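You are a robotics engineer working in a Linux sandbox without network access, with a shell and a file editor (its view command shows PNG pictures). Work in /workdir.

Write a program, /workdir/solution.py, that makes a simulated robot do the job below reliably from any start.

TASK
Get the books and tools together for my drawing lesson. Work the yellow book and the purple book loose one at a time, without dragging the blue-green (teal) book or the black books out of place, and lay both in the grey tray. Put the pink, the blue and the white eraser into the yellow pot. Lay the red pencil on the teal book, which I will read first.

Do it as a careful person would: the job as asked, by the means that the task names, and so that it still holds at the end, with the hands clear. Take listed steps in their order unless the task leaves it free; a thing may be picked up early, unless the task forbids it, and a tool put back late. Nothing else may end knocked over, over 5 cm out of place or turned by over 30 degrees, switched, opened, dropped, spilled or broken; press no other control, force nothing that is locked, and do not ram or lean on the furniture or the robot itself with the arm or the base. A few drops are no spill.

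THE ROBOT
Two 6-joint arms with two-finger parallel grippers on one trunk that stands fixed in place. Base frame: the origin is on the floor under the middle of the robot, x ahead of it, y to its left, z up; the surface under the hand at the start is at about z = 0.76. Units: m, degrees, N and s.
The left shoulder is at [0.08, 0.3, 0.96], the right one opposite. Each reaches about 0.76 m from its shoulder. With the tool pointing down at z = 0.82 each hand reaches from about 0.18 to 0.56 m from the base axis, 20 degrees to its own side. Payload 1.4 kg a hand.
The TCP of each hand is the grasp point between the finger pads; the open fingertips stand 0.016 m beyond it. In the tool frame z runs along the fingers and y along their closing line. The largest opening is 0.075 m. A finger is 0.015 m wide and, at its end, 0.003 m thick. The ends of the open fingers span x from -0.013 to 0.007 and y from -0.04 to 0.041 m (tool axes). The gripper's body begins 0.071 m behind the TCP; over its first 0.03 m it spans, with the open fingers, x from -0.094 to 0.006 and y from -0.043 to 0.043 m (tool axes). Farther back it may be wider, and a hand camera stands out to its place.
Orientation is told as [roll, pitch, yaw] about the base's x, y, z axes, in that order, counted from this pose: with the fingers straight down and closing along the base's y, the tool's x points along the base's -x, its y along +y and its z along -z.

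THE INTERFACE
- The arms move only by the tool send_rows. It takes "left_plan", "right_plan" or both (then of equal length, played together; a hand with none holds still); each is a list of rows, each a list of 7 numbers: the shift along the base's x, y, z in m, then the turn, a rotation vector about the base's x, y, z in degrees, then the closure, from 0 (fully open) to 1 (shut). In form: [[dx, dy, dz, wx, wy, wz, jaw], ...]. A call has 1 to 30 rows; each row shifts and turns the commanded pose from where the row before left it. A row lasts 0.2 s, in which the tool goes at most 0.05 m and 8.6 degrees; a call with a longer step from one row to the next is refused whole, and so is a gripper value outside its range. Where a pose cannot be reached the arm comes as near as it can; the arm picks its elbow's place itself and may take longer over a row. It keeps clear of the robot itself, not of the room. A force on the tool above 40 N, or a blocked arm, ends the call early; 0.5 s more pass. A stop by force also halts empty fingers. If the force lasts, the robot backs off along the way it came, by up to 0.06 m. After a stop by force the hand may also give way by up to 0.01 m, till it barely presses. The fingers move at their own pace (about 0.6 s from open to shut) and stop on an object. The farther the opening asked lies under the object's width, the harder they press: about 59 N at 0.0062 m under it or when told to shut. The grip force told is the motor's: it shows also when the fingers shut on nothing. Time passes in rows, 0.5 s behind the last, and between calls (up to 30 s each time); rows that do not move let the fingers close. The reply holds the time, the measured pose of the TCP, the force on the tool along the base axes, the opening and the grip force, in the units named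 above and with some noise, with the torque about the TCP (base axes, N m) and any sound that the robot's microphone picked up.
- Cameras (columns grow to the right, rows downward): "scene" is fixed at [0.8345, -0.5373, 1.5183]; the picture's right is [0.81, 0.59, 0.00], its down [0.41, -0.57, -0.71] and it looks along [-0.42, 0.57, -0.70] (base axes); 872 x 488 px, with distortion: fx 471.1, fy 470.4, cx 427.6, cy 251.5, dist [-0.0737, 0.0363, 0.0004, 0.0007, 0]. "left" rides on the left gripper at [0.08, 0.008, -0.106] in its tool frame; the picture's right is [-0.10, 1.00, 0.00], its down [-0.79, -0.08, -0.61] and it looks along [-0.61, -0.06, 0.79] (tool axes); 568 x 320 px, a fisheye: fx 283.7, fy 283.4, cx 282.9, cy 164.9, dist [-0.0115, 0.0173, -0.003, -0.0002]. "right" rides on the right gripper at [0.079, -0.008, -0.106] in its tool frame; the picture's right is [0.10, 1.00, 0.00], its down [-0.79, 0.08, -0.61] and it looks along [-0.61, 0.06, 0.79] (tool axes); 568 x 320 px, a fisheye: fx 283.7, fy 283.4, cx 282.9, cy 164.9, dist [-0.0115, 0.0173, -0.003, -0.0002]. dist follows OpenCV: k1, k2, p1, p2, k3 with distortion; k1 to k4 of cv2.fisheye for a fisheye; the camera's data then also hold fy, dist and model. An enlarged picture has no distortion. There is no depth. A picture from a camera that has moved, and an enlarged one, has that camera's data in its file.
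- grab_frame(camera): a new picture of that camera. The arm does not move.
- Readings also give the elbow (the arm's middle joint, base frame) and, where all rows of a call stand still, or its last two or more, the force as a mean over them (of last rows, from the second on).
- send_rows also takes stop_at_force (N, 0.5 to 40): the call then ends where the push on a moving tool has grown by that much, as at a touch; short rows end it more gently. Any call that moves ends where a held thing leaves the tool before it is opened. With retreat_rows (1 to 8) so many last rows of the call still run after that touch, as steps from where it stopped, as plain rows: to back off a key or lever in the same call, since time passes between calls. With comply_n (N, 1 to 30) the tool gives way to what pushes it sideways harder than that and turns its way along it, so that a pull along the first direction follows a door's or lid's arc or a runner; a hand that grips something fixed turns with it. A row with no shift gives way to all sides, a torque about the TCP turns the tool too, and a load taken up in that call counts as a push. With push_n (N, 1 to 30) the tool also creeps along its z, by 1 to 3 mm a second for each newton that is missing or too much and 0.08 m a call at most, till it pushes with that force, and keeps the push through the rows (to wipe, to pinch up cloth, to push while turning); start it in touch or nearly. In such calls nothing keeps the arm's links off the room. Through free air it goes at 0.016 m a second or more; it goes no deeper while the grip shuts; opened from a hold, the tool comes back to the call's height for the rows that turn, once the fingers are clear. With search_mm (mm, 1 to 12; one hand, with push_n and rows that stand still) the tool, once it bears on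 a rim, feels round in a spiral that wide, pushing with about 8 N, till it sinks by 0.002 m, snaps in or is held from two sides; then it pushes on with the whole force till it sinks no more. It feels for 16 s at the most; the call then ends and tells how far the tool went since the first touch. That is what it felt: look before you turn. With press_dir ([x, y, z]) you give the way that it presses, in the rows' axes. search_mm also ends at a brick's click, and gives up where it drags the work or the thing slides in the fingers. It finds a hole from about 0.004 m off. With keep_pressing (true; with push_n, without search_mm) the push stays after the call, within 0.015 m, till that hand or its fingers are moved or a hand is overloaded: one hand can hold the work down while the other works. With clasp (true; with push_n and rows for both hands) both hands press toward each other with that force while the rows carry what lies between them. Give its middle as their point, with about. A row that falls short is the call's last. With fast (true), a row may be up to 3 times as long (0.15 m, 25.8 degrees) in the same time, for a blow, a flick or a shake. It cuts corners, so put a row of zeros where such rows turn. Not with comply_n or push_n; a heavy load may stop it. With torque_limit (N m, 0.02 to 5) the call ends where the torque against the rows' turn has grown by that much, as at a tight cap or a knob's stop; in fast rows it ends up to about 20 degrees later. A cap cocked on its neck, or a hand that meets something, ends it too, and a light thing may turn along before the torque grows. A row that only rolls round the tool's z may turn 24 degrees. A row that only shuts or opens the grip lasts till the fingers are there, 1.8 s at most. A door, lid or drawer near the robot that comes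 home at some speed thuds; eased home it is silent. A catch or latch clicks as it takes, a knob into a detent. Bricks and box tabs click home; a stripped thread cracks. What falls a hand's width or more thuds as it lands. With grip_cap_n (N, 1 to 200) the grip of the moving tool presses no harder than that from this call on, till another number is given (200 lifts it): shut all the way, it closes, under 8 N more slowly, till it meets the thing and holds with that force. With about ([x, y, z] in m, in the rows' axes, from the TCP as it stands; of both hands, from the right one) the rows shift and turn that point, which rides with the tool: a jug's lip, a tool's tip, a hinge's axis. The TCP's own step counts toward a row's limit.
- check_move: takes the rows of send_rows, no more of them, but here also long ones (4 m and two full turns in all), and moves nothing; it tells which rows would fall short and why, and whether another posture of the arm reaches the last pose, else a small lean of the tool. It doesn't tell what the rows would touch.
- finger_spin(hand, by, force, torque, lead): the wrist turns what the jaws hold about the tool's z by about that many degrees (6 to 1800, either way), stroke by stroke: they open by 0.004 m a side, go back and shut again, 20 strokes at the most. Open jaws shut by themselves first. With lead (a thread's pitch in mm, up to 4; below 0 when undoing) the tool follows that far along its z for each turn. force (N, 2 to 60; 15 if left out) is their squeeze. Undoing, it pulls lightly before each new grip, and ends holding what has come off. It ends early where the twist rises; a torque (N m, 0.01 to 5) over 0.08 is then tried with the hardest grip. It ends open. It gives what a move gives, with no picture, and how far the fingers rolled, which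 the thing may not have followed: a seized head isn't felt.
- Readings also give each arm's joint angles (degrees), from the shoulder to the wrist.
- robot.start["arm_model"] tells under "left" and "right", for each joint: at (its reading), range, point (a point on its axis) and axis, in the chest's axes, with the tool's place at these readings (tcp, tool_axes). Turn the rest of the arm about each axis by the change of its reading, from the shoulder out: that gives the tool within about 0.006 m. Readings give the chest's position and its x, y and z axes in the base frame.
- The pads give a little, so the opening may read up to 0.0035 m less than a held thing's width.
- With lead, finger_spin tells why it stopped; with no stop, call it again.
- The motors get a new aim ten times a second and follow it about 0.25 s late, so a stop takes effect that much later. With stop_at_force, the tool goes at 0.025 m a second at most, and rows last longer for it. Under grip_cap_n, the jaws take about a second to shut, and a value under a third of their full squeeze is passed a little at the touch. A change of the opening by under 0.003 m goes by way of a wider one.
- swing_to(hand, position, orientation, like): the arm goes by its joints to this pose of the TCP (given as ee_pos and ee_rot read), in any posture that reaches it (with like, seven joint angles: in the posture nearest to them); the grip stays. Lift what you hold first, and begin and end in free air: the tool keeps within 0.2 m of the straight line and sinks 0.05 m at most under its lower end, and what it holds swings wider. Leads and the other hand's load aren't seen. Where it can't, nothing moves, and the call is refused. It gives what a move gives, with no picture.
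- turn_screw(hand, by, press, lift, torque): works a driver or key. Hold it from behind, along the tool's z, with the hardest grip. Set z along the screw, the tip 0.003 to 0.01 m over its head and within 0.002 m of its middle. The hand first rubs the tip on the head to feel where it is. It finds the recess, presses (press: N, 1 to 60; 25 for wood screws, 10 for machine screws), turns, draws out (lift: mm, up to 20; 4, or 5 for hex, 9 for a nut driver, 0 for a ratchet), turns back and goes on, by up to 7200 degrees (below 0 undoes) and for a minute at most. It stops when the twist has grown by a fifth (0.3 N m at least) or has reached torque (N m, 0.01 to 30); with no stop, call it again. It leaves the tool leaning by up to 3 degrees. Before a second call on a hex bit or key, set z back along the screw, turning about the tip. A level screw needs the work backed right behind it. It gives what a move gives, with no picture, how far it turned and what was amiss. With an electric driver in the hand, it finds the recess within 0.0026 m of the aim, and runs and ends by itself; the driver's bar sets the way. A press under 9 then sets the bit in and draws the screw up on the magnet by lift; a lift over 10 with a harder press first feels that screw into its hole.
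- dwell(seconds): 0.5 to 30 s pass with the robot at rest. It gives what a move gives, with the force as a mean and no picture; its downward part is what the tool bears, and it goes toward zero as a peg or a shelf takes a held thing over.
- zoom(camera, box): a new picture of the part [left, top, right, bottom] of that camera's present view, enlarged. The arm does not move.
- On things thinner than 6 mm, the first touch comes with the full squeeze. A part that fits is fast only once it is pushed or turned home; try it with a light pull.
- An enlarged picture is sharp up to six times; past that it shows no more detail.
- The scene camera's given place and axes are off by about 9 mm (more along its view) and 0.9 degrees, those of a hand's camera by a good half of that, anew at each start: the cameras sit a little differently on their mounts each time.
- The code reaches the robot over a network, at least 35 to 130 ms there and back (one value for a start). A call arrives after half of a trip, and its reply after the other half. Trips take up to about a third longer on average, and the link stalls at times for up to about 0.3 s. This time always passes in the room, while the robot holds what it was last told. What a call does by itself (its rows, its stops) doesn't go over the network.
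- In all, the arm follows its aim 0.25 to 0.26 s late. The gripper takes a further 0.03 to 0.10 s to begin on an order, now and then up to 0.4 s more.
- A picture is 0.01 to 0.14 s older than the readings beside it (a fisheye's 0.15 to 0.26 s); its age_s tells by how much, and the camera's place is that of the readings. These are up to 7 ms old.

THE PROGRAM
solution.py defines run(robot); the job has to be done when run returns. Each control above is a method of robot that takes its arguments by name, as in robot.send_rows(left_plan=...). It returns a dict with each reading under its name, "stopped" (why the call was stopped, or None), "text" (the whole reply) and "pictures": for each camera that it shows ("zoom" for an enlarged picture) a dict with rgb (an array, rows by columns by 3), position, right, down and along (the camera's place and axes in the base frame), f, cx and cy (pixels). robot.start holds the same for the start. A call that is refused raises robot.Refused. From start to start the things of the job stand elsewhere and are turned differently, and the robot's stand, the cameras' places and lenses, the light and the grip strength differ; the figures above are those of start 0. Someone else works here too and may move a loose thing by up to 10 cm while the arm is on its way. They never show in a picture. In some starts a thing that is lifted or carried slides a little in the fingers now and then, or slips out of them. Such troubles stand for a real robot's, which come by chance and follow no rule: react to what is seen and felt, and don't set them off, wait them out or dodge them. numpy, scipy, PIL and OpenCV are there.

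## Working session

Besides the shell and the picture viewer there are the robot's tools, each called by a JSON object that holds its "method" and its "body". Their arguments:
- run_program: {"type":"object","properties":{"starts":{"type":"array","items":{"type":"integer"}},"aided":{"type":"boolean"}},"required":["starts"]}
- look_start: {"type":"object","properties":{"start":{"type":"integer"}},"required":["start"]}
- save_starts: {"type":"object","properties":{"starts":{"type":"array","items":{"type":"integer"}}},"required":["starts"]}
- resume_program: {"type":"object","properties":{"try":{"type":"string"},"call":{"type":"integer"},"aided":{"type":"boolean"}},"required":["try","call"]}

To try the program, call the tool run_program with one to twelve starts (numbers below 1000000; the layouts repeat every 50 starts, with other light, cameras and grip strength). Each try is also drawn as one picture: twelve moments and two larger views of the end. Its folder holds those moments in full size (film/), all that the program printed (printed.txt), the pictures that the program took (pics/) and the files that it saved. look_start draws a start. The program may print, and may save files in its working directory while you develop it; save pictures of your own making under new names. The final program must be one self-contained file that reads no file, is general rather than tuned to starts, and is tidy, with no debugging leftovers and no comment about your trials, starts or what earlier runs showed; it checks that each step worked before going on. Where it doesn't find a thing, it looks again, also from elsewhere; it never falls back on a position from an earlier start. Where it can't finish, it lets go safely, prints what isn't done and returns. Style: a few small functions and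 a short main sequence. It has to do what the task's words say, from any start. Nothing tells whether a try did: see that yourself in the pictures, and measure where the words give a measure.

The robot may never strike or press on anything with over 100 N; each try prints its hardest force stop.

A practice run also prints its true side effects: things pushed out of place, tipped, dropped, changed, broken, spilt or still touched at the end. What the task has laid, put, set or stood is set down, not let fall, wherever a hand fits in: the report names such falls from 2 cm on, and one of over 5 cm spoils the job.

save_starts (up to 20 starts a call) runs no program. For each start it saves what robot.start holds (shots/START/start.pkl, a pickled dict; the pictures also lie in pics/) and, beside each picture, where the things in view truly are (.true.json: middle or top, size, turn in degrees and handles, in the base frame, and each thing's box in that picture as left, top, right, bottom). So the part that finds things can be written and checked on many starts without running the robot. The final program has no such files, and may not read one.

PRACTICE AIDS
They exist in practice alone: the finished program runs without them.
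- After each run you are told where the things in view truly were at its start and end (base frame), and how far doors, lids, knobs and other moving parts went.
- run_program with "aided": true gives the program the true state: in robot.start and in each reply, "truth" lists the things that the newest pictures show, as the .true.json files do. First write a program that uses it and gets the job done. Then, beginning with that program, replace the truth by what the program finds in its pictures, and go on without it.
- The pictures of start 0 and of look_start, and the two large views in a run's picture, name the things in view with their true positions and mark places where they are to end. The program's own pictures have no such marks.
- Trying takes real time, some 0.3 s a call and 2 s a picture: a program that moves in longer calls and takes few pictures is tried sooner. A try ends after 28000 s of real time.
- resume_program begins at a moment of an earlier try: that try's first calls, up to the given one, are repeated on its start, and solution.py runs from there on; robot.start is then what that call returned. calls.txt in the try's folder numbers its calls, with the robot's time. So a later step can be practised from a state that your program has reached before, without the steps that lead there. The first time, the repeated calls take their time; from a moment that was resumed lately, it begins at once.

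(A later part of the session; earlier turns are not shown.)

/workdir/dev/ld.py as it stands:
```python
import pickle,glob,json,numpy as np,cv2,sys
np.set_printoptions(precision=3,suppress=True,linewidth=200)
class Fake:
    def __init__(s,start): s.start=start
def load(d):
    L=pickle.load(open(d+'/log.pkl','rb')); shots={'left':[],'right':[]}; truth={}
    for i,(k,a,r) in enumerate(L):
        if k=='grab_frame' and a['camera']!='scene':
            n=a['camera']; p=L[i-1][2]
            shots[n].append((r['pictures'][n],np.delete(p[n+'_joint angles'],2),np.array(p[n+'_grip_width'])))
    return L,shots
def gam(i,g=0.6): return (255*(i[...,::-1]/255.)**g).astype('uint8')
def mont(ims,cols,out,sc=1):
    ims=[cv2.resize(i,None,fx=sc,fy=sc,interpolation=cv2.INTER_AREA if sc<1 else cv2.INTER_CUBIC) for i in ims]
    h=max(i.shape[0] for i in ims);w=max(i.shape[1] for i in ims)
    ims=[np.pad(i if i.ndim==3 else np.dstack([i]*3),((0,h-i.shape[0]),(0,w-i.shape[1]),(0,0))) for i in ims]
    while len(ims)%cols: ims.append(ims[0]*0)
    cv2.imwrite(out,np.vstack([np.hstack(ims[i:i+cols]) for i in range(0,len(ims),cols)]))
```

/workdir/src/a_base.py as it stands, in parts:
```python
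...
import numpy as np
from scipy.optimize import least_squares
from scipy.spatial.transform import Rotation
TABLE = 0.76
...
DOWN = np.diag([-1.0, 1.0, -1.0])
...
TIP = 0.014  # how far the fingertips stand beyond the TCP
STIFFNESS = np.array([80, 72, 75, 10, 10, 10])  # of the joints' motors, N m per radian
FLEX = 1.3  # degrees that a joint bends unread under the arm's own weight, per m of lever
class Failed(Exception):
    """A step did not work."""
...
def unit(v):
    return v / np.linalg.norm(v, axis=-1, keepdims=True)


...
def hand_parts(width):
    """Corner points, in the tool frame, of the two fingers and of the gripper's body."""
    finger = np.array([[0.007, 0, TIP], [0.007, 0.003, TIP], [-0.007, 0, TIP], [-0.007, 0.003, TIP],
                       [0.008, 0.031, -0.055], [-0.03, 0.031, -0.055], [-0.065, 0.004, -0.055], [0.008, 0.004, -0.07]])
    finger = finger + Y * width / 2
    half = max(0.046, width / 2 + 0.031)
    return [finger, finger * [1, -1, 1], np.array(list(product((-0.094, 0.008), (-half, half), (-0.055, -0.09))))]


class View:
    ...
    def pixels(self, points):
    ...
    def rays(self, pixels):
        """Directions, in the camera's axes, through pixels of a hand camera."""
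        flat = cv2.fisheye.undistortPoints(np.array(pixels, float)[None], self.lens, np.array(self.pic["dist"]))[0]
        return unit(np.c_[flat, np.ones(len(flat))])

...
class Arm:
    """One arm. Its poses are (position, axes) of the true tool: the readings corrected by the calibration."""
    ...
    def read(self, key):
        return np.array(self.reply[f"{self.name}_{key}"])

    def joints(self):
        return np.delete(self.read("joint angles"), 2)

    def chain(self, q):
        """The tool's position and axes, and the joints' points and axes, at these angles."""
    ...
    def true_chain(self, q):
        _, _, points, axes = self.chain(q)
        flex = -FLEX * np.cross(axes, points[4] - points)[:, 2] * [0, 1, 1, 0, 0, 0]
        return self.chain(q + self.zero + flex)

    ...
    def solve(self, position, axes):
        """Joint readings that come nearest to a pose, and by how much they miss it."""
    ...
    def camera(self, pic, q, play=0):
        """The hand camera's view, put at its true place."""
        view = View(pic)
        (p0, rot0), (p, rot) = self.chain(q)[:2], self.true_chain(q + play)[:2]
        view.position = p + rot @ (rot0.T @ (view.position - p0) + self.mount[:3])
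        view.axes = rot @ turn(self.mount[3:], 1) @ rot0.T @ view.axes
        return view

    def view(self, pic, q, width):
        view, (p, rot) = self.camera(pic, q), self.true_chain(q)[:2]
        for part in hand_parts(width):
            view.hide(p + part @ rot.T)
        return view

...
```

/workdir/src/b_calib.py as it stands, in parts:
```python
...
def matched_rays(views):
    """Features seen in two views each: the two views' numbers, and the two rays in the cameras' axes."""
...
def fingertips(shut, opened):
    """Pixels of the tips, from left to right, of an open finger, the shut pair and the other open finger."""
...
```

View /workdir/view/a.png

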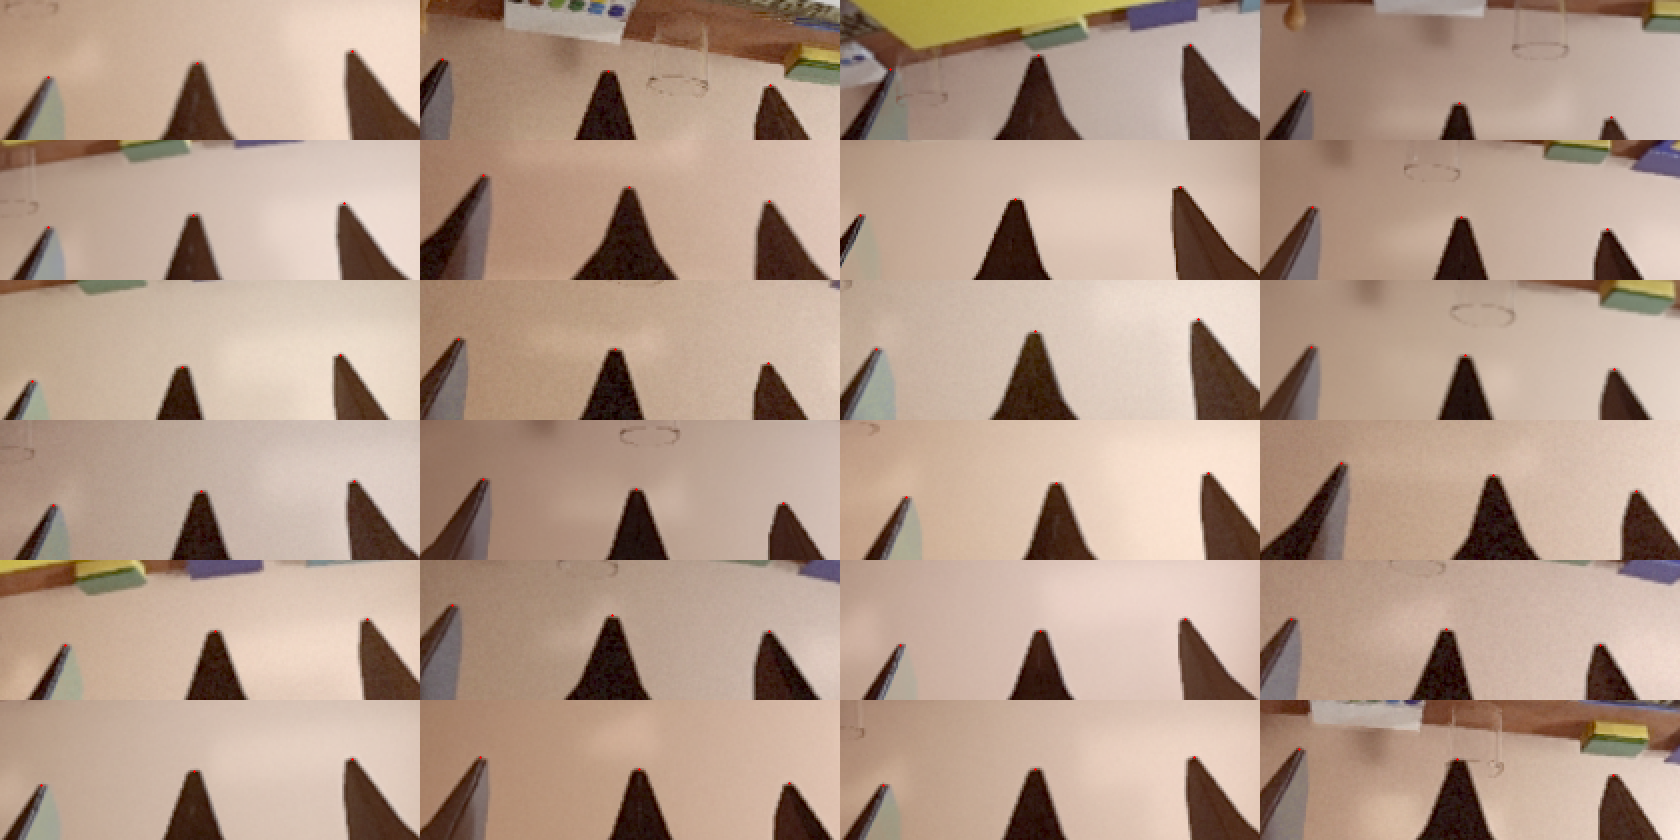

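```bash
cd /workdir && cat > dev/t2.py <<'E'
import sys; sys.path.insert(0,'dev')
from ld import *
exec(open('src/a_base.py').read()+open('src/b_calib.py').read())
for d in sorted(glob.glob('runs/012_*'))[:3]:
    L,S=load(d)
    for n in S:
        a=Arm(Fake(L[0][2]),n)
        if n=='left': print(L[0][2]['arm_model'][n], L[0][2]['chest position'], L[0][2][n+'_joint angles'],L[0][2][n+'_ee_pos'])
        E=[]
        for k,_,r in L:
            if k in('dwell','start'):
                a.reply=r; p,R=a.chain(a.joints())[:2]
                Rr=Rotation.from_euler('xyz',a.read('ee_rot'),degrees=True).as_matrix()@DOWN
                E.append(np.r_[(p-a.read('ee_pos'))*1000,Rotation.from_matrix(R@Rr.T).as_rotvec(degrees=True)])
        E=np.array(E); print(n,E.mean(0).round(2),E.std(0).round(2))
E
python dev/t2.py
```

```text
{'at': [0.15, 26.28, 0.0, 92.75, 61.23, 89.74, -0.3], 'range': [[-148.0, 173.0], [-88.0, 118.0], [0.0, 0.0], [2.0, 175.0], [-88.0, 88.0], [2.0, 178.0], [-118.0, 118.0]], 'point': [[0.06, 0.3, -0.0409], [0.08, 0.2999, 0.0], [0.08, 0.2999, 0.0], [0.1969, 0.2996, 0.2367], [0.4402, 0.299, 0.1703], [0.4794, 0.2989, 0.0961], [0.4397, 0.2988, 0.061]], 'axis': [[0.0, 0.0, -1.0], [0.0027, 1.0, 0.0], [0.0, 0.0, 0.0], [0.0027, 1.0, 0.0], [0.0027, 1.0, 0.0], [1.0, -0.0027, -0.0045], [0.0045, 0.0045, 1.0]], 'slides': [False, False, False, False, False, False, False], 'tcp': [0.3952, 0.2986, -0.0698], 'tool_axes': [[-1.0, 0.008, 0.0045], [0.0079, 1.0, -0.0045], [-0.0045, -0.0045, -1.0]]} [0.0001, -0.0001, 0.96] [0.2, 26.3, 0.0, 92.7, 61.2, 89.7, -0.3] [0.3952, 0.2985, 0.8902]
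left [ 0.18 -0.15 -0.06 -0.01 -0.01 -0.04] [0.19 0.2  0.3  0.04 0.05 0.05]
right [ 0.14 -0.1   0.17  0.    0.02 -0.01] [0.16 0.17 0.28 0.04 0.04 0.03]
{'at': [0.3, 26.67, 0.0, 93.05, 59.61, 90.44, -0.21], 'range': [[-148.0, 173.0], [-88.0, 118.0], [0.0, 0.0], [2.0, 175.0], [-88.0, 88.0], [2.0, 178.0], [-118.0, 118.0]], 'point': [[0.06, 0.3, -0.0409], [0.08, 0.2999, 0.0], [0.08, 0.2999, 0.0], [0.1985, 0.2993, 0.2359], [0.441, 0.298, 0.1666], [0.4814, 0.2978, 0.0931], [0.4423, 0.2983, 0.0573]], 'axis': [[0.0, 0.0, -1.0], [0.0052, 1.0, 0.0], [0.0, 0.0, 0.0], [0.0052, 1.0, 0.0], [0.0052, 1.0, 0.0], [0.9999, -0.0052, 0.0118], [-0.0119, -0.0076, 0.9999]], 'slides': [False, False, False, False, False, False, False], 'tcp': [0.3999, 0.2997, -0.0742], 'tool_axes': [[-0.9999, 0.0088, -0.0118], [0.0087, 0.9999, 0.0077], [0.0119, 0.0076, -0.9999]]} [-0.0, -0.0002, 0.96] [0.3, 26.7, 0.0, 93.0, 59.6, 90.4, -0.2] [0.3999, 0.2997, 0.8857]
left [ 0.12 -0.08 -0.03 -0.01 -0.04 -0.01] [0.13 0.25 0.23 0.04 0.04 0.05]
right [-0.22 -0.28  0.03 -0.    0.01  0.01] [0.21 0.19 0.22 0.01 0.05 0.03]
{'at': [-37.76, 27.69, 0.0, 89.44, 62.24, 90.62, -37.66], 'range': [[-148.0, 173.0], [-88.0, 118.0], [0.0, 0.0], [2.0, 175.0], [-88.0, 88.0], [2.0, 178.0], [-118.0, 118.0]], 'point': [[0.06, 0.3, -0.0409], [0.0758, 0.3122, 0.0], [0.0758, 0.3122, 0.0], [0.1728, 0.3873, 0.2338], [0.3668, 0.5376, 0.1755], [0.3987, 0.5623, 0.1019], [0.3675, 0.5387, 0.0662]], 'axis': [[0.0, 0.0, -1.0], [-0.6123, 0.7906, 0.0], [0.0, 0.0, 0.0], [-0.6123, 0.7906, 0.0], [-0.6123, 0.7906, 0.0], [0.7906, 0.6123, 0.0111], [-0.0021, -0.0154, 0.9999]], 'slides': [False, False, False, False, False, False, False], 'tcp': [0.3238, 0.5406, -0.0649], 'tool_axes': [[-1.0, -0.0017, -0.0021], [-0.0017, 0.9999, 0.0154], [0.0021, 0.0154, -0.9999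]]} [-0.0001, 0.0001, 0.96] [-37.8, 27.7, 0.0, 89.4, 62.2, 90.6, -37.7] [0.3237, 0.5405, 0.8951]
left [-0.04  0.15  0.03  0.01 -0.01 -0.  ] [0.19 0.21 0.22 0.04 0.07 0.03]
right [-0.14 -0.08 -0.28 -0.04  0.01 -0.01] [0.22 0.21 0.27 0.05 0.04 0.05]
```

```bash
cd /workdir && cat >> src/b_calib.py <<'E'


def ray_misfit(views, i, j, a, b):
    """In pixels: how far matched rays pass each other, and how far from the table top they meet."""
    places, axes = np.array([v.position for v in views]), np.array([v.axes for v in views])
    a, b = np.einsum("nij,nj->ni", axes[i], a), np.einsum("nij,nj->ni", axes[j], b)
    base = unit(places[j] - places[i])
    na, nb = np.cross(base, a), np.cross(base, b)
    on_table = places[i] + a * ((TABLE - places[i, 2]) / np.minimum(a[:, 2], -0.05))[:, None]
    return (283 * (na * b).sum(1) / np.sqrt((na * na + nb * nb).sum(1) + 1e-6),
            200 * (np.cross(unit(on_table - places[j]), b) * unit(na)).sum(1))


def calibrate(arm, shots, tips):
    """Fits the joints' zeros and the camera's mount so that the views agree with each other and with the fingertips."""
    matches = matched_rays([arm.view(*shot) for shot in shots])

    def misfit(x, table_weight):
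        arm.zero, arm.mount = x[:6] * [0, 0.8, 0.8, 3, 3, 3], x[6:12] * np.repeat([0.004, 0.4], 3)
        plays = x[12:].reshape(-1, 2) @ PLAY
        views = [arm.camera(pic, q, play) for (pic, q, _), play in zip(shots, plays)]
        passing, meeting = ray_misfit(views, *matches)
        p, rot = arm.true_chain(shots[0][1] + plays[0])[:2]
        fingers = (views[0].pixels(p + APEXES @ rot.T) - tips).ravel()
        return np.r_[passing, table_weight * meeting, np.tile(fingers * TW, 100), np.tile(x * 0.1, PW)]

    x = np.zeros(12 + 2 * len(shots))
    for loss, scale, table_weight in (("soft_l1", 5, 0), ("cauchy", 1.5, 1), ("cauchy", 0.5, 1)):
        fit = least_squares(misfit, x, loss=loss, f_scale=scale, max_nfev=15, args=[table_weight])
        x = fit.x
    r = misfit(x, 1); n = len(matches[0])
    return n, np.median(np.abs(r[:n])), (np.abs(r[n:2*n]) < 1).mean(), r[2*n:2*n+6] / (TW + 1e-9)
E
cat > dev/t3.py <<'E'
import sys,time; sys.path.insert(0,'dev')
from ld import *
exec(open('src/a_base.py').read()+open('src/b_calib.py').read())
APEXES=np.array([[.0063,-.039,.014],[.0063,0,.014],[.0063,.039,.014]]); TW=1e-4; PW=100
PLAY=np.array([[.12,0,0,0,0,0],[0,0,0,0,0,.12]])
R={'left':[],'right':[]}
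for d in sorted(glob.glob('runs/012_*')):
    L,S=load(d)
    for n in S:
        a=Arm(Fake(L[0][2]),n); t=fingertips(*[a.view(*s) for s in S[n][4:6]]); t0=time.time()
        o=calibrate(a,S[n][:5]+S[n][6:],t); print(d[9:],n,a.zero.round(2),(a.mount[:3]*1000).round(1),a.mount[3:].round(2),o[0],np.round(o[1:3],2),o[3].round(1),round(time.time()-t0,1))
        v=a.view(*S[n][4]);p,rot=a.true_chain(S[n][4][1])[:2]
        R[n].append((rot.T@(v.position-p),v.rays(t)@v.axes.T@rot))
for n in R:
    for z in (.010,.014,.016):
        P=np.array([o+r*((z-o[2])/r[:,2:]) for o,r in R[n]])*1000
        print(n,z,np.median(P,0)[:,:2].ravel(),P.mean(0)[:,:2].ravel(),P.std(0)[:,:2].ravel())
E
python dev/t3.py
```

```text
start0 left [ 0.   -0.79 -0.27 -2.6  -1.92 -1.68] [-0.9  1.1 -2.7] [-0.   -0.01  0.  ] 856 [0.15 0.75] [ 0.5 -3.5 -0.1 -3.7 -0.5 -3.2] 3.0
start0 right [0.   0.34 0.15 6.79 0.59 0.8 ] [-2.1  4.6  1.4] [-0.3  -0.34 -0.08] 429 [0.28 0.61] [ 6.  -6.6  1.8 -7.3 -1.7 -7.1] 4.6
start11 left [ 0.    0.13 -0.47  4.64 -2.   -8.26] [-0.5  2.  -8.5] [0.04 0.14 0.07] 1093 [0.14 0.77] [ 3.3 -3.7  0.8 -3.8 -0.8 -4.2] 3.5
start11 right [ 0.   -0.48  0.82  1.3   0.8   6.19] [6.6 1.9 0.8] [0.59 0.59 0.04] 620 [0.2  0.52] [ 6.8 -1.6  4.8 -1.5  2.4 -1.8] 4.7
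start12 left [ 0.   -0.22 -0.32  2.44  2.38 -0.74] [ 3.1  3.4 -7.5] [-0.09  0.46 -0.06] 1019 [0.16 0.79] [ 4.  -2.6  2.4 -3.3  0.6 -2.8] 2.9
start12 right [ 0.   -0.54  0.11 -6.97 -0.71  1.4 ] [ -0.3   1.2 -13.4] [ 0.27 -0.41  0.  ] 775 [0.18 0.6 ] [ 1.4 -1.6  0.2 -2.4  0.1 -2.4] 4.5
start2 left [ 0.   -0.37 -0.49  0.47  0.27  4.37] [-4.7  5.3  1.9] [-0.33 -0.08 -0.18] 1383 [0.12 0.88] [ 2.4 -3.9  1.3 -3.6 -0.7 -3.6] 3.3
start2 right [ 0.   -0.14  0.87  0.31 -1.22  0.63] [ 4.4 -1.2 -7. ] [-0.35 -0.07  0.03] 582 [0.18 0.57] [ 7.7 -5.1  6.5 -4.8  4.6 -4.2] 3.7
start22 left [ 0.   -0.41 -0.33  1.42  2.89  0.87] [2.5 5.3 1.4] [-0.09  0.27 -0.12] 1187 [0.15 0.81] [ 0.3  0.6 -1.5  0.9 -3.2  0.9] 4.2
start22 right [ 0.   -0.33  0.1  -2.13  1.06 -2.48] [-1.4  3.5 -3.4] [-0.06  0.33 -0.11] 592 [0.21 0.64] [ 0.1 -6.1 -2.  -5.8 -3.5 -5.9] 4.0
start28 left [ 0.   -0.92  1.46 -4.41 -2.01 -0.15] [-12.4 -20.9  -5.6] [-2.19  0.22  0.23] 1022 [0.46 0.7 ] [ 39.4 -19.3  37.9 -19.   30.6 -18.6] 4.2
start28 right [ 0.   -0.6   0.81  2.39 -0.21 -1.07] [ 4.1 -0.5 -3.9] [-0.42  0.02 -0.01] 894 [0.18 0.75] [ 1.8 -0.2 -1.1  1.  -3.2  0.2] 3.0
start3 left [ 0.   -0.34 -0.52 -0.23 -1.61 -1.75] [ 2.7  1.4 -4.4] [ 0.32 -0.13  0.01] 1049 [0.18 0.8 ] [ 0.9 -4.5 -0.8 -4.2 -2.1 -4.5] 2.8
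start3 right [ 0.   -0.4   0.37  0.47 -0.87  4.71] [ 1.9 -1.2 -6.1] [-0.08 -0.5   0.1 ] 592 [0.18 0.67] [ 1.  -7.3 -0.4 -7.  -2.  -7.1] 2.5
start38 left [ 0.   -0.56 -0.19 -1.84  0.32  2.22] [ 0.7 -2.6 -5.6] [ 0.07 -0.22  0.02] 900 [0.16 0.76] [ 0.8 -5.8 -0.9 -5.7 -2.2 -5.9] 2.2
start38 right [ 0.   -0.68  0.51 -4.5  -1.98  0.6 ] [ -0.4  -4.4 -11. ] [ 0.37 -0.06  0.1 ] 582 [0.22 0.61] [ 2.7 -4.6  0.1 -4.9 -1.2 -5.6] 3.5
start39 left [ 0.   -0.34 -0.26  3.16  0.24 -2.25] [ 2.9 -2.  -4.4] [0.26 0.06 0.08] 1675 [0.13 0.86] [ 6.7 -2.1  4.8 -1.6  2.9 -0.9] 2.5
start39 right [ 0.   -0.19  0.38 -0.07 -0.35 -1.89] [-5.2  4.1 -1.6] [-0.24  0.26 -0.11] 546 [0.21 0.63] [ 4.2 -1.1  1.2 -0.8 -1.2 -1.6] 3.3
start4 left [ 0.   -0.5  -0.32 -3.73  2.96 -2.77] [  6.4   1.8 -11.4] [0.16 0.11 0.02] 1474 [0.12 0.85] [-1.5 -1.9 -3.  -1.3 -4.5 -0.7] 2.0
start4 right [ 0.   -0.38  0.51 -1.76 -1.29 -3.05] [ 0.2  4.5 -0.5] [ 0.12 -0.17 -0.14] 654 [0.19 0.59] [ 2.4 -4.9  1.8 -4.2  1.1 -4.8] 3.0
start7 left [ 0.   -0.6  -0.05  1.07  0.29 -2.21] [ 0.8  1.7 -0.1] [-0.31 -0.49 -0.  ] 1640 [0.15 0.86] [ 2.1 -4.6  0.8 -5.1 -0.3 -5. ] 2.3
start7 right [ 0.   -0.3   0.34 -2.49 -0.52  4.92] [-2.1 -3.2 -2.7] [-0.38  0.15  0.15] 537 [0.2  0.62] [ 5.4 -5.2  3.5 -5.9  2.2 -6. ] 2.0
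start8 left [ 0.   -0.5  -0.3  -1.14  0.28 -0.29] [-0.8  1.6 -0.3] [ 0.12 -0.05 -0.03] 1059 [0.15 0.79] [ 1.9 -0.3  0.   0.8 -2.1  1.2] 2.3
start8 right [ 0.   -0.28  0.98  3.48 -1.87  2.18] [-1.3  1.  -1.1] [-0.15 -0.32  0.02] 431 [0.22 0.57] [ 2.6 -1.3  0.7 -0.9 -1.5 -1.8] 2.7
left 0.01 [  7.226 -38.501   7.064   0.18    6.927  38.587] [  6.65  -40.502   6.661  -1.568   6.617  37.243] [2.07  6.285 2.257 5.622 2.578 4.904]
left 0.014 [  4.762 -40.235   4.673  -0.187   4.531  39.524] [  4.243 -42.105   4.254  -1.874   4.208  38.23 ] [2.012 6.256 2.205 5.582 2.535 4.848]
left 0.016 [  3.528 -41.103   3.477  -0.345   3.357  39.996] [  3.039 -42.907   3.05   -2.028   3.004  38.723] [1.984 6.242 2.18  5.562 2.514 4.82 ]
right 0.01 [  6.415 -39.362   6.155  -0.562   6.09   38.638] [  6.471 -39.809   6.641  -0.643   6.489  38.345] [0.933 1.161 1.093 1.134 0.972 1.244]
right 0.014 [  3.969 -40.356   3.817  -0.429   3.738  40.062] [  4.03  -40.897   4.205  -0.428   4.048  39.859] [0.921 1.186 1.076 1.141 0.94  1.249]
right 0.016 [  2.746 -40.852   2.648  -0.356   2.511  40.786] [  2.809 -41.441   2.987  -0.32    2.828  40.615] [0.921 1.203 1.072 1.148 0.928 1.253]
```

```bash
cd /workdir && sed -i 's/^APEXES=.*/APEXES=np.array([[.0066,-.0388,.01],[.0066,0,.01],[.0066,.0388,.01]]); TW=0.1; PW=100/' dev/t3.py && python dev/t3.py | head -24
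cat > dev/t4.py <<'E'
exec(open('dev/t3.py').read().split("R={")[0])
L,S=load('runs/012_start28');n='left';a=Arm(Fake(L[0][2]),n); t=fingertips(*[a.view(*s) for s in S[n][4:6]]);sh=S[n][:5]+S[n][6:]
calibrate(a,sh,t);V=[a.view(*s) for s in sh];m=matched_rays(V);e,_=ray_misfit(V,*m)
for i,j in sorted(set(zip(m[0],m[1]))):
    k=(m[0]==i)&(m[1]==j);print(i,j,k.sum(),np.percentile(np.abs(e[k]),[50,80,100]))
mont([gam(v.rgb)//2+gam(v.rgb)//2*v.clear[...,None] for v in V],3,'view/a.png')
E
python dev/t4.py
```

```text
start0 left [ 0.   -0.75 -0.26 -2.67 -1.95 -1.64] [-0.7  1.1 -3.1] [-0.02 -0.01  0.06] 856 [0.15 0.74] [-0.7  0.  -0.1 -0.2  0.7  0.1] 2.1
start0 right [ 0.   -0.04  0.79  6.45  0.34  0.76] [-1.7  5.6  4.5] [-0.24 -0.49 -0.04] 429 [0.27 0.61] [ 1.2  0.1 -0.1 -0.3 -0.7 -0.2] 2.4
start11 left [ 0.    0.02 -0.45  4.69 -1.95 -8.23] [-0.5  2.5 -8. ] [0.11 0.15 0.07] 1093 [0.14 0.77] [ 0.9  0.2 -0.2  0.1 -0.  -0.5] 2.2
start11 right [ 0.   -0.43  0.84  1.29  0.72  6.11] [5.9 4.8 0.3] [0.73 0.57 0.16] 620 [0.2  0.52] [ 1.   0.1  0.1  0.3 -0.5 -0. ] 2.7
start12 left [ 0.   -0.3  -0.32  2.54  2.44 -0.58] [ 2.5  4.7 -7.2] [0.03 0.49 0.07] 1019 [0.16 0.78] [ 0.7  0.6  0.3 -0.2  0.2  0. ] 2.0
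start12 right [ 0.   -0.42 -0.06 -6.9  -0.69  1.5 ] [ -0.5   1.5 -14.1] [ 0.31 -0.39 -0.1 ] 775 [0.18 0.6 ] [-0.1  0.4 -0.3 -0.2  0.5 -0.1] 2.6
start2 left [ 0.   -0.39 -0.48  0.49  0.28  4.49] [-4.7  5.7  2. ] [-0.31 -0.09 -0.07] 1383 [0.12 0.88] [ 0.1 -0.   0.3  0.1  0.1 -0.1] 2.1
start2 right [ 0.   -0.29  1.09  0.17 -1.4   0.36] [ 5.3  2.9 -6.1] [-0.12 -0.24  0.29] 582 [0.18 0.56] [ 0.3 -0.5  0.3 -0.3  0.5  0.1] 2.4
start22 left [ 0.   -0.25 -0.31  1.25  2.86  0.6 ] [ 1.   3.9 -0.1] [-0.2   0.41 -0.41] 1187 [0.16 0.8 ] [-0.1  0.7 -0.4  1.1 -0.8  1.3] 2.5
start22 right [ 0.   -0.61  0.3  -2.16  1.07 -2.45] [-0.7  2.3 -2.4] [-0.15  0.28 -0.17] 592 [0.22 0.63] [-0.  -0.5 -0.3 -0.  -0.3 -0.1] 2.3
start28 left [ 0.   -0.54 -0.41 -1.44 -1.71 -0.8 ] [-6.9  3.2  2.4] [ 0.08 -0.8   0.4 ] 1022 [0.18 0.8 ] [1.1 0.3 0.1 0.9 0.7 0.4] 3.2
start28 right [ 0.   -0.47  0.55  2.82 -0.19 -1.1 ] [ 1.9 -0.7 -4.5] [-0.42  0.14  0.02] 894 [0.19 0.75] [ 0.8 -0.3 -0.4  0.9 -0.9  0.3] 2.5
start3 left [ 0.   -0.36 -0.51 -0.23 -1.62 -1.85] [ 3.1  0.9 -4.1] [ 0.29 -0.15 -0.09] 1049 [0.18 0.8 ] [ 0.  -0.3 -0.3  0.1 -0.2 -0.2] 2.7
start3 right [ 0.   -0.68  0.67  0.26 -0.9   4.66] [ 3.5 -1.6 -4.9] [-0.12 -0.6   0.15] 592 [0.17 0.67] [ 0.  -0.3  0.2  0.1 -0.1 -0.3] 2.0
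start38 left [ 0.   -0.64 -0.16 -1.81  0.31  2.13] [ 1.7 -3.  -4.8] [ 0.05 -0.28 -0.06] 900 [0.16 0.76] [ 0.  -0.4 -0.2 -0.2 -0.1 -0.4] 2.1
start38 right [ 0.   -0.87  0.81 -4.65 -2.06  0.7 ] [ 0.2 -4.1 -9.8] [ 0.42 -0.13  0.01] 582 [0.23 0.61] [ 0.6  0.1 -0.3  0.1 -0.1 -0.5] 2.7
start39 left [ 0.   -0.36 -0.29  3.23  0.31 -1.46] [ 1.6  1.2 -4.7] [0.44 0.14 0.85] 1675 [0.15 0.86] [1.9 0.7 0.9 0.3 1.  0.2] 2.6
start39 right [ 0.   -0.16  0.44 -0.06 -0.44 -1.91] [-6.6  5.1 -1.5] [-0.15  0.31 -0.08] 546 [0.23 0.64] [ 1.   0.1 -0.2  0.6 -0.6 -0.1] 2.5
start4 left [ 0.   -0.3  -0.41 -3.78  2.89 -3.15] [  5.9  -0.3 -12.1] [ 0.02  0.15 -0.33] 1474 [0.13 0.85] [-0.7 -0.2 -0.8  0.6 -1.2  1.5] 2.1
start4 right [ 0.   -0.31  0.51 -1.86 -1.31 -3.11] [ 0.9  5.4 -0.6] [ 0.18 -0.23 -0.09] 654 [0.19 0.59] [-0.4 -0.5  0.   0.3  0.7 -0.4] 2.4
start7 left [ 0.   -0.66 -0.04  1.09  0.3  -2.11] [1.3 2.2 0.2] [-0.27 -0.53  0.1 ] 1640 [0.15 0.86] [ 0.2  0.   0.1 -0.5  0.5 -0.6] 2.3
start7 right [ 0.   -0.54  0.55 -2.62 -0.64  4.92] [-0.8 -1.  -1.9] [-0.21  0.01  0.14] 537 [0.2  0.61] [ 0.4  0.2 -0.  -0.3  0.4 -0.5] 2.2
start8 left [ 0.   -0.45 -0.21 -1.26  0.25 -0.2 ] [-2.3  1.4 -1.5] [0.07 0.04 0.03] 1059 [0.15 0.8 ] [ 0.6  0.2 -0.   1.1 -0.8  1.3] 2.4
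start8 right [ 0.   -0.2   0.97  3.5  -1.9   2.19] [-2.5  1.4 -1.4] [-0.1  -0.27 -0.  ] 431 [0.22 0.57] [ 0.3  0.   0.1  0.6 -0.4 -0.2] 2.6
0 1 55 [0.131 0.248 1.713]
0 2 16 [  3.629  11.633 189.83 ]
0 3 22 [0.818 0.962 1.792]
0 7 81 [  0.142   0.259 100.962]
1 2 23 [ 0.674  1.217 54.315]
1 7 19 [ 0.24   0.368 28.639]
2 3 90 [0.173 0.331 0.925]
2 4 16 [ 0.41   1.925 69.571]
2 5 19 [0.185 0.421 8.257]
3 4 100 [0.381 0.547 1.571]
3 5 50 [0.098 0.409 0.853]
3 6 60 [0.203 0.372 0.983]
3 7 120 [0.616 0.768 1.5  ]
4 6 38 [0.261 0.508 1.001]
4 7 74 [0.486 0.641 2.427]
5 6 20 [0.19  0.281 0.508]
5 7 25 [ 73.41  121.429 147.172]
6 7 128 [0.245 0.414 1.021]
```

View /workdir/view/a.png

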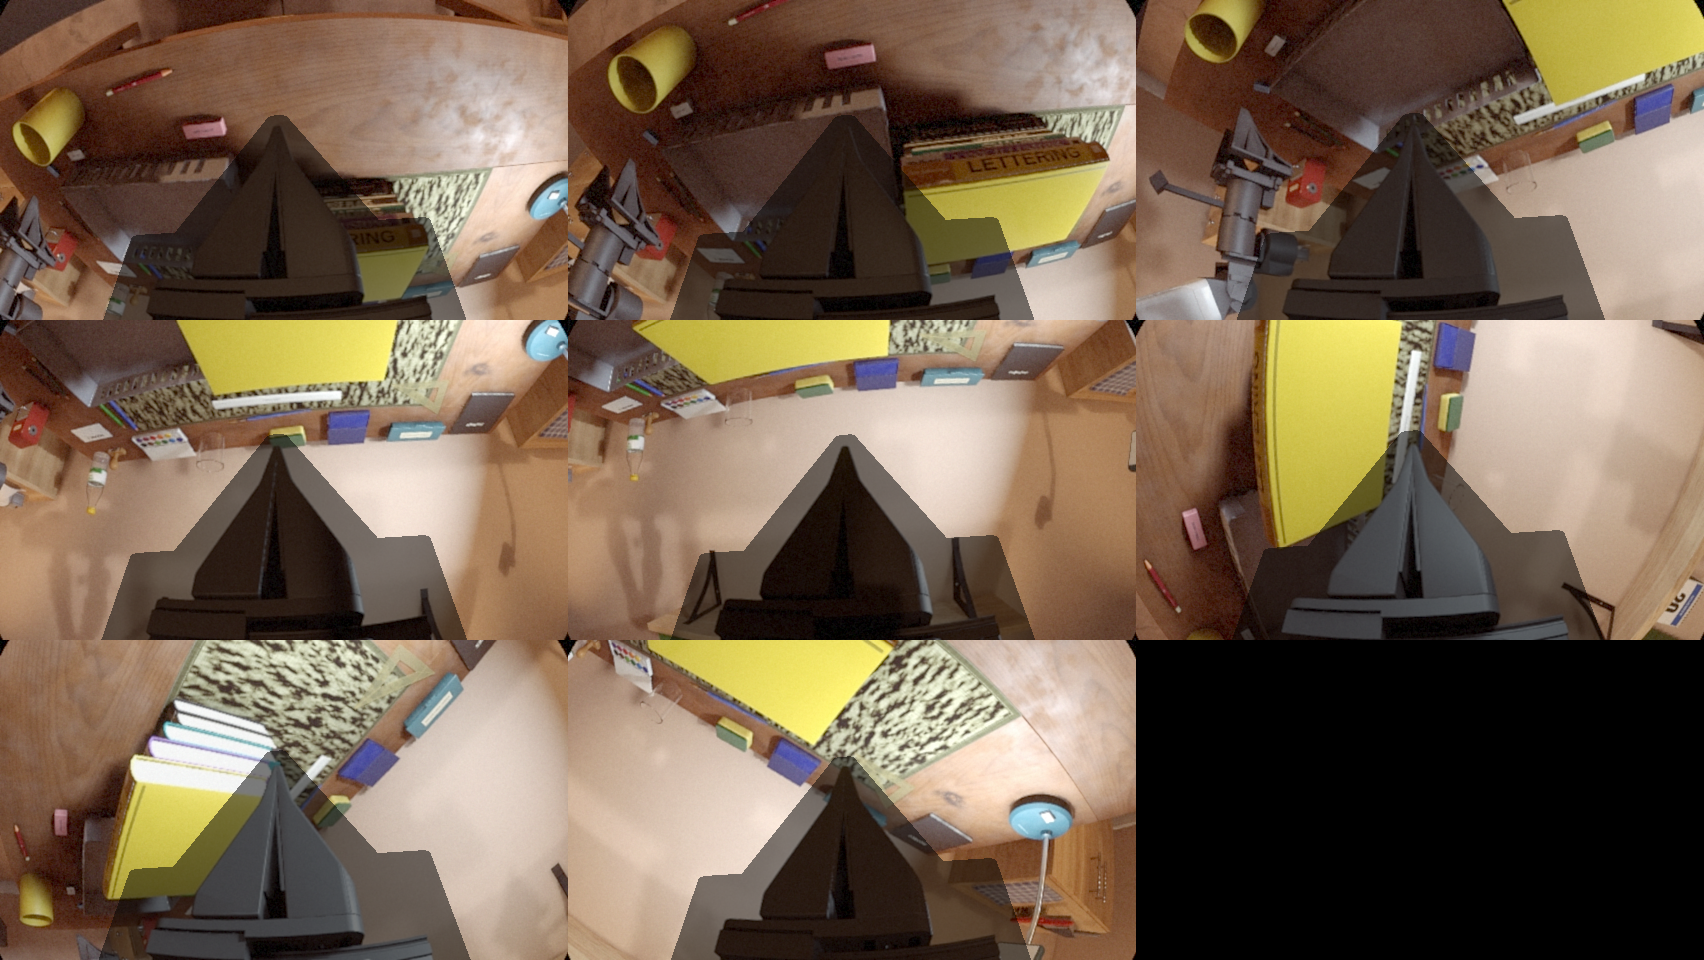

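```bash
cd /workdir && python - <<'E'
s=open('src/b_calib.py').read()
s=s[:s.index('def calibrate')]+'''def calibrate(arm, shots, tips):
    """Fits the joints' zeros and the camera's mount so that the views agree with each other and with the fingertips."""
    matches = matched_rays([arm.view(*shot) for shot in shots])
    count = len(matches[0])

    def misfit(x):
        arm.zero, arm.mount = x[:6] * [0, 0.7, 0.7, 3, 3, 3], x[6:12] * np.repeat([0.004, 0.3], 3)
        backlash = x[12:].reshape(-1, 3) @ (0.12 * np.eye(6)[[0, 4, 5]])
        views = [arm.camera(pic, q, play) for (pic, q, _), play in zip(shots, backlash)]
        p, rot = arm.true_chain(shots[0][1] + backlash[0])[:2]
        return np.concatenate([*ray_misfit(views, *matches), (views[0].pixels(p + APEXES @ rot.T) - tips).ravel()])

    x = np.zeros(12 + 3 * len(shots))
    for scale in (10, 10, 5, 3, 2, 1, 1, 0.5, 0.5, 0.5):
        error, slope = misfit(x), approx_fprime(x, misfit, 1e-3)
        weight = np.repeat([1, scale < 3, 3], [count, count, 6]) / (scale ** 2 + error ** 2)
        x -= np.linalg.solve(weight * slope.T @ slope + np.eye(len(x)), weight * slope.T @ error + x)
    if np.median(np.abs(misfit(x)[:count])) > 1:
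        raise Failed(f"the {arm.name} arm's views do not agree")
    r = misfit(x); n = count  #DBG
    return n, np.median(np.abs(r[:n])), (np.abs(r[n:2*n]) < 1).mean(), r[2*n:2*n+6]  #DBG
'''
open('src/b_calib.py','w').write(s)
s=open('src/a_base.py').read()
s=s.replace('import least_squares','import approx_fprime').replace('(-0.055, -0.09)','(-0.066, -0.09)').replace("STIFFNESS =","APEXES = np.array([[0.0066, y, 0.01] for y in (-0.0388, 0, 0.0388)])  # the tips that the camera sees, open and shut\nSTIFFNESS =")
open('src/a_base.py','w').write(s)
E
cat > dev/t3.py <<'E'
import sys,time; sys.path.insert(0,'dev')
from ld import *
exec(open('src/a_base.py').read()+open('src/b_calib.py').read())
C={}
for d in sorted(glob.glob('runs/012_*')):
    L,S=load(d)
    for n in S:
        a=Arm(Fake(L[0][2]),n); t=fingertips(*[a.view(*s) for s in S[n][4:6]]); t0=time.time()
        o=calibrate(a,S[n][:5]+S[n][6:],t); print(d[9:],n,a.zero.round(2),(a.mount[:3]*1000).round(1),a.mount[3:].round(2),o[0],np.round(o[1:3],2),o[3].round(1),round(time.time()-t0,1))
        C[d,n]=a.zero,a.mount
pickle.dump(C,open('dev/cal.pkl','wb'))
E
python dev/t3.py
cat >> dev/ld.py <<'E'
def truths(L,first=True):
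    T={}
    for k,a,r in (L[::-1] if first else L):
        for t in r.get('truth',[]):
            n=t['name']
            if n=='book': n+=str(int(round((t['centre'][2]-.777)/.034)))
            T[n]=t
    return T
def corners(t):
    s=t['size']; s=s[1:] if t['name']=='book' else s[:2]
    a=np.radians(t['yaw']);R=np.array([[np.cos(a),-np.sin(a)],[np.sin(a),np.cos(a)]])
    return np.array(t['centre'][:2])+(np.array([[1,1],[1,-1],[-1,-1],[-1,1]])*s/2)@R.T
E
cat > dev/t5.py <<'E'
import sys,time; sys.path.insert(0,'dev')
from ld import *
exec(open('src/a_base.py').read()+open('src/b_calib.py').read())
C=pickle.load(open('dev/cal.pkl','rb'))
def getviews(d):
    L,S=load(d);V={}
    for n in S:
        a=Arm(Fake(L[0][2]),n); a.zero,a.mount=C[d,n]; V[n]=[a.view(*s) for s in S[n][:5]+S[n][6:]]
    return V,truths(L),L
def orth(v,c,z,half,cell):
    g=np.arange(-half,half,cell); P=np.stack(np.broadcast_arrays(c[0]+g[:,None],c[1]+g[None],z),-1)
    px=v.pixels(P).astype('float32'); return cv2.remap(v.rgb,px,None,cv2.INTER_CUBIC),cv2.remap(v.clear,px,None,0)
if __name__=='__main__':
  ims=[]
  for d in sorted(glob.glob('runs/012_*'))[:8]:
    V,T,L=getviews(d)
    for n,i,name in (('left',0,'big eraser'),('left',1,'big eraser'),('left',0,'two B pencil'),('right',1,'big eraser'),('right',1,'eraser'),('right',1,'small eraser'),('right',0,'small eraser'),('right',1,'pencil pot'),('left',1,'pencil pot')):
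        t=T[name];im=gam(orth(V[n][i],t['centre'],t['foot_top_z'][1],.07,.0008)[0]).copy()
        cv2.polylines(im,[(((corners(t)-t['centre'][:2]+.07)/.0008)[:,::-1]).round().astype('int32')],True,(0,255,0),1);ims.append(im)
  mont(ims,9,'view/a.png')
E
python dev/t5.py
```

```text
start0 left [ 0.   -0.74 -0.26 -2.59 -1.99 -1.69] [-0.8  1.1 -3. ] [-0.01  0.02  0.08] 870 [0.15 0.74] [-0.6  0.1  0.  -0.1  0.9  0.1] 1.3
start0 right [ 0.   -0.    1.01  5.85  0.29 -0.13] [-2.3  5.8  5.4] [-0.13 -0.5   0.01] 433 [0.22 0.65] [ 0.6  0.1 -0.1 -0.3  0.1 -0. ] 1.5
start11 left [ 0.    0.04 -0.38  4.53 -1.92 -8.32] [-0.3  2.4 -8.4] [0.12 0.19 0.01] 1109 [0.14 0.76] [ 1.3  0.2  0.1  0.1 -0.  -0.3] 1.5
start11 right [ 0.   -0.53  0.9   1.42  0.65  5.89] [5.6 4.9 0.9] [0.76 0.51 0.2 ] 656 [0.19 0.54] [ 0.6 -0.   0.1  0.2 -0.2 -0.1] 2.1
start12 left [ 0.   -0.48 -0.05  2.35  2.38 -0.5 ] [ 2.4  5.  -6.7] [-0.    0.44  0.23] 1028 [0.15 0.79] [ 0.3  1.   0.  -0.   0.1  0. ] 1.3
start12 right [ 0.   -0.32 -0.15 -6.75 -0.77  1.39] [ -0.4   1.4 -14.1] [ 0.34 -0.45 -0.17] 794 [0.17 0.6 ] [ 0.   0.2 -0.1 -0.2  0.6 -0. ] 1.7
start2 left [ 0.   -0.36 -0.35  0.26  0.26  4.53] [-4.9  5.8  2.2] [-0.3  -0.06  0.02] 1452 [0.12 0.88] [-0.1  0.1  0.2  0.2  0.2 -0.2] 1.6
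start2 right [ 0.   -0.32  1.38 -0.01 -1.53  0.03] [ 5.1  3.3 -5.6] [-0.11 -0.25  0.53] 585 [0.17 0.56] [-0.1 -0.1  0.2 -0.1  0.7  0. ] 1.8
start22 left [ 0.   -0.06 -0.28  1.12  2.74  0.37] [ 1.2  3.6 -0.3] [-0.21  0.28 -0.51] 1223 [0.15 0.81] [ 0.2  0.  -0.3  0.5 -0.8  0.9] 1.8
start22 right [ 0.   -0.69  0.41 -1.95  1.   -2.7 ] [-0.8  2.4 -1.8] [-0.12  0.2  -0.05] 621 [0.21 0.64] [-0.1 -0.4 -0.1  0.   0.2 -0.1] 2.0
start28 left [ 0.   -0.58 -0.4  -1.3  -1.75 -0.69] [-6.7  3.4  2.2] [ 0.08 -0.88  0.54] 1034 [0.17 0.8 ] [1.2 0.2 0.1 0.7 0.5 0.1] 1.6
start28 right [ 0.   -0.6   0.51  3.12 -0.39 -1.39] [ 1.7 -0.5 -3.6] [-0.42  0.02  0.19] 904 [0.17 0.77] [ 0.5 -0.1 -0.2  1.  -0.3  0.2] 1.8
start3 left [ 0.   -0.34 -0.4  -0.44 -1.68 -1.98] [ 3.   0.6 -3.9] [ 0.24 -0.15 -0.11] 1079 [0.17 0.79] [ 0.  -0.2 -0.1  0.2  0.  -0.1] 2.0
start3 right [ 0.   -0.8   0.78  0.12 -0.97  4.36] [ 3.5 -1.4 -4.7] [-0.09 -0.61  0.22] 621 [0.16 0.68] [-0.  -0.1  0.2  0.2 -0.  -0.2] 1.4
start38 left [ 0.   -0.49 -0.17 -1.94  0.28  2.03] [ 1.5 -3.  -4.6] [ 0.06 -0.2  -0.05] 937 [0.15 0.75] [-0.  -0.1 -0.1  0.1  0.2 -0.2] 1.6
start38 right [ 0.   -0.96  0.93 -4.47 -2.19  0.66] [ 0.2 -4.1 -9.3] [ 0.45 -0.23 -0.08] 596 [0.2 0.6] [ 0.3  0.  -0.3  0.1  0.1 -0.3] 2.0
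start39 left [ 0.   -0.2  -0.19  3.06  0.2  -1.89] [ 2.1 -0.9 -4.8] [0.25 0.02 0.48] 1787 [0.14 0.86] [4.3 0.2 3.5 0.1 3.2 0.3] 2.2
start39 right [ 0.   -0.23  0.59  0.08 -0.57 -2.06] [-6.8  5.1 -0.8] [-0.15  0.24 -0.05] 579 [0.22 0.65] [ 0.7  0.  -0.1  0.5 -0.  -0.2] 2.3
start4 left [ 0.   -0.34 -0.37 -3.71  2.82 -3.51] [  6.4  -0.7 -12.6] [ 0.02  0.07 -0.56] 1553 [0.11 0.86] [-0.3 -0.6 -0.6  0.5 -1.3  1.7] 1.7
start4 right [ 0.   -0.38  0.78 -2.11 -1.36 -3.3 ] [ 0.7  5.5 -0.1] [ 0.2  -0.21  0.03] 686 [0.19 0.59] [-0.6 -0.1  0.2  0.6  1.2 -0.2] 2.0
start7 left [ 0.   -0.57  0.08  0.83  0.28 -1.98] [1.2 2.3 0.5] [-0.29 -0.52  0.28] 1728 [0.14 0.85] [ 0.2  0.7  0.2 -0.1  0.8 -0.5] 1.7
start7 right [ 0.   -0.64  0.8  -2.6  -0.78  4.83] [-1.1 -0.9 -1.2] [-0.12 -0.06  0.08] 544 [0.19 0.62] [ 0.1  0.1  0.  -0.2  0.8 -0.2] 1.8
start8 left [ 0.   -0.39 -0.18 -1.29  0.24 -0.43] [-1.8  1.2 -1.4] [ 0.09 -0.08 -0.19] 1098 [0.14 0.79] [ 0.6  0.2 -0.   1.3 -0.9  1.8] 2.1
start8 right [ 0.   -0.03  0.65  3.87 -2.04  1.94] [-2.6  1.6 -0.9] [-0.05 -0.34 -0.01] 462 [0.22 0.55] [ 0.1 -0.   0.1  0.6 -0.2 -0.1] 2.0
```

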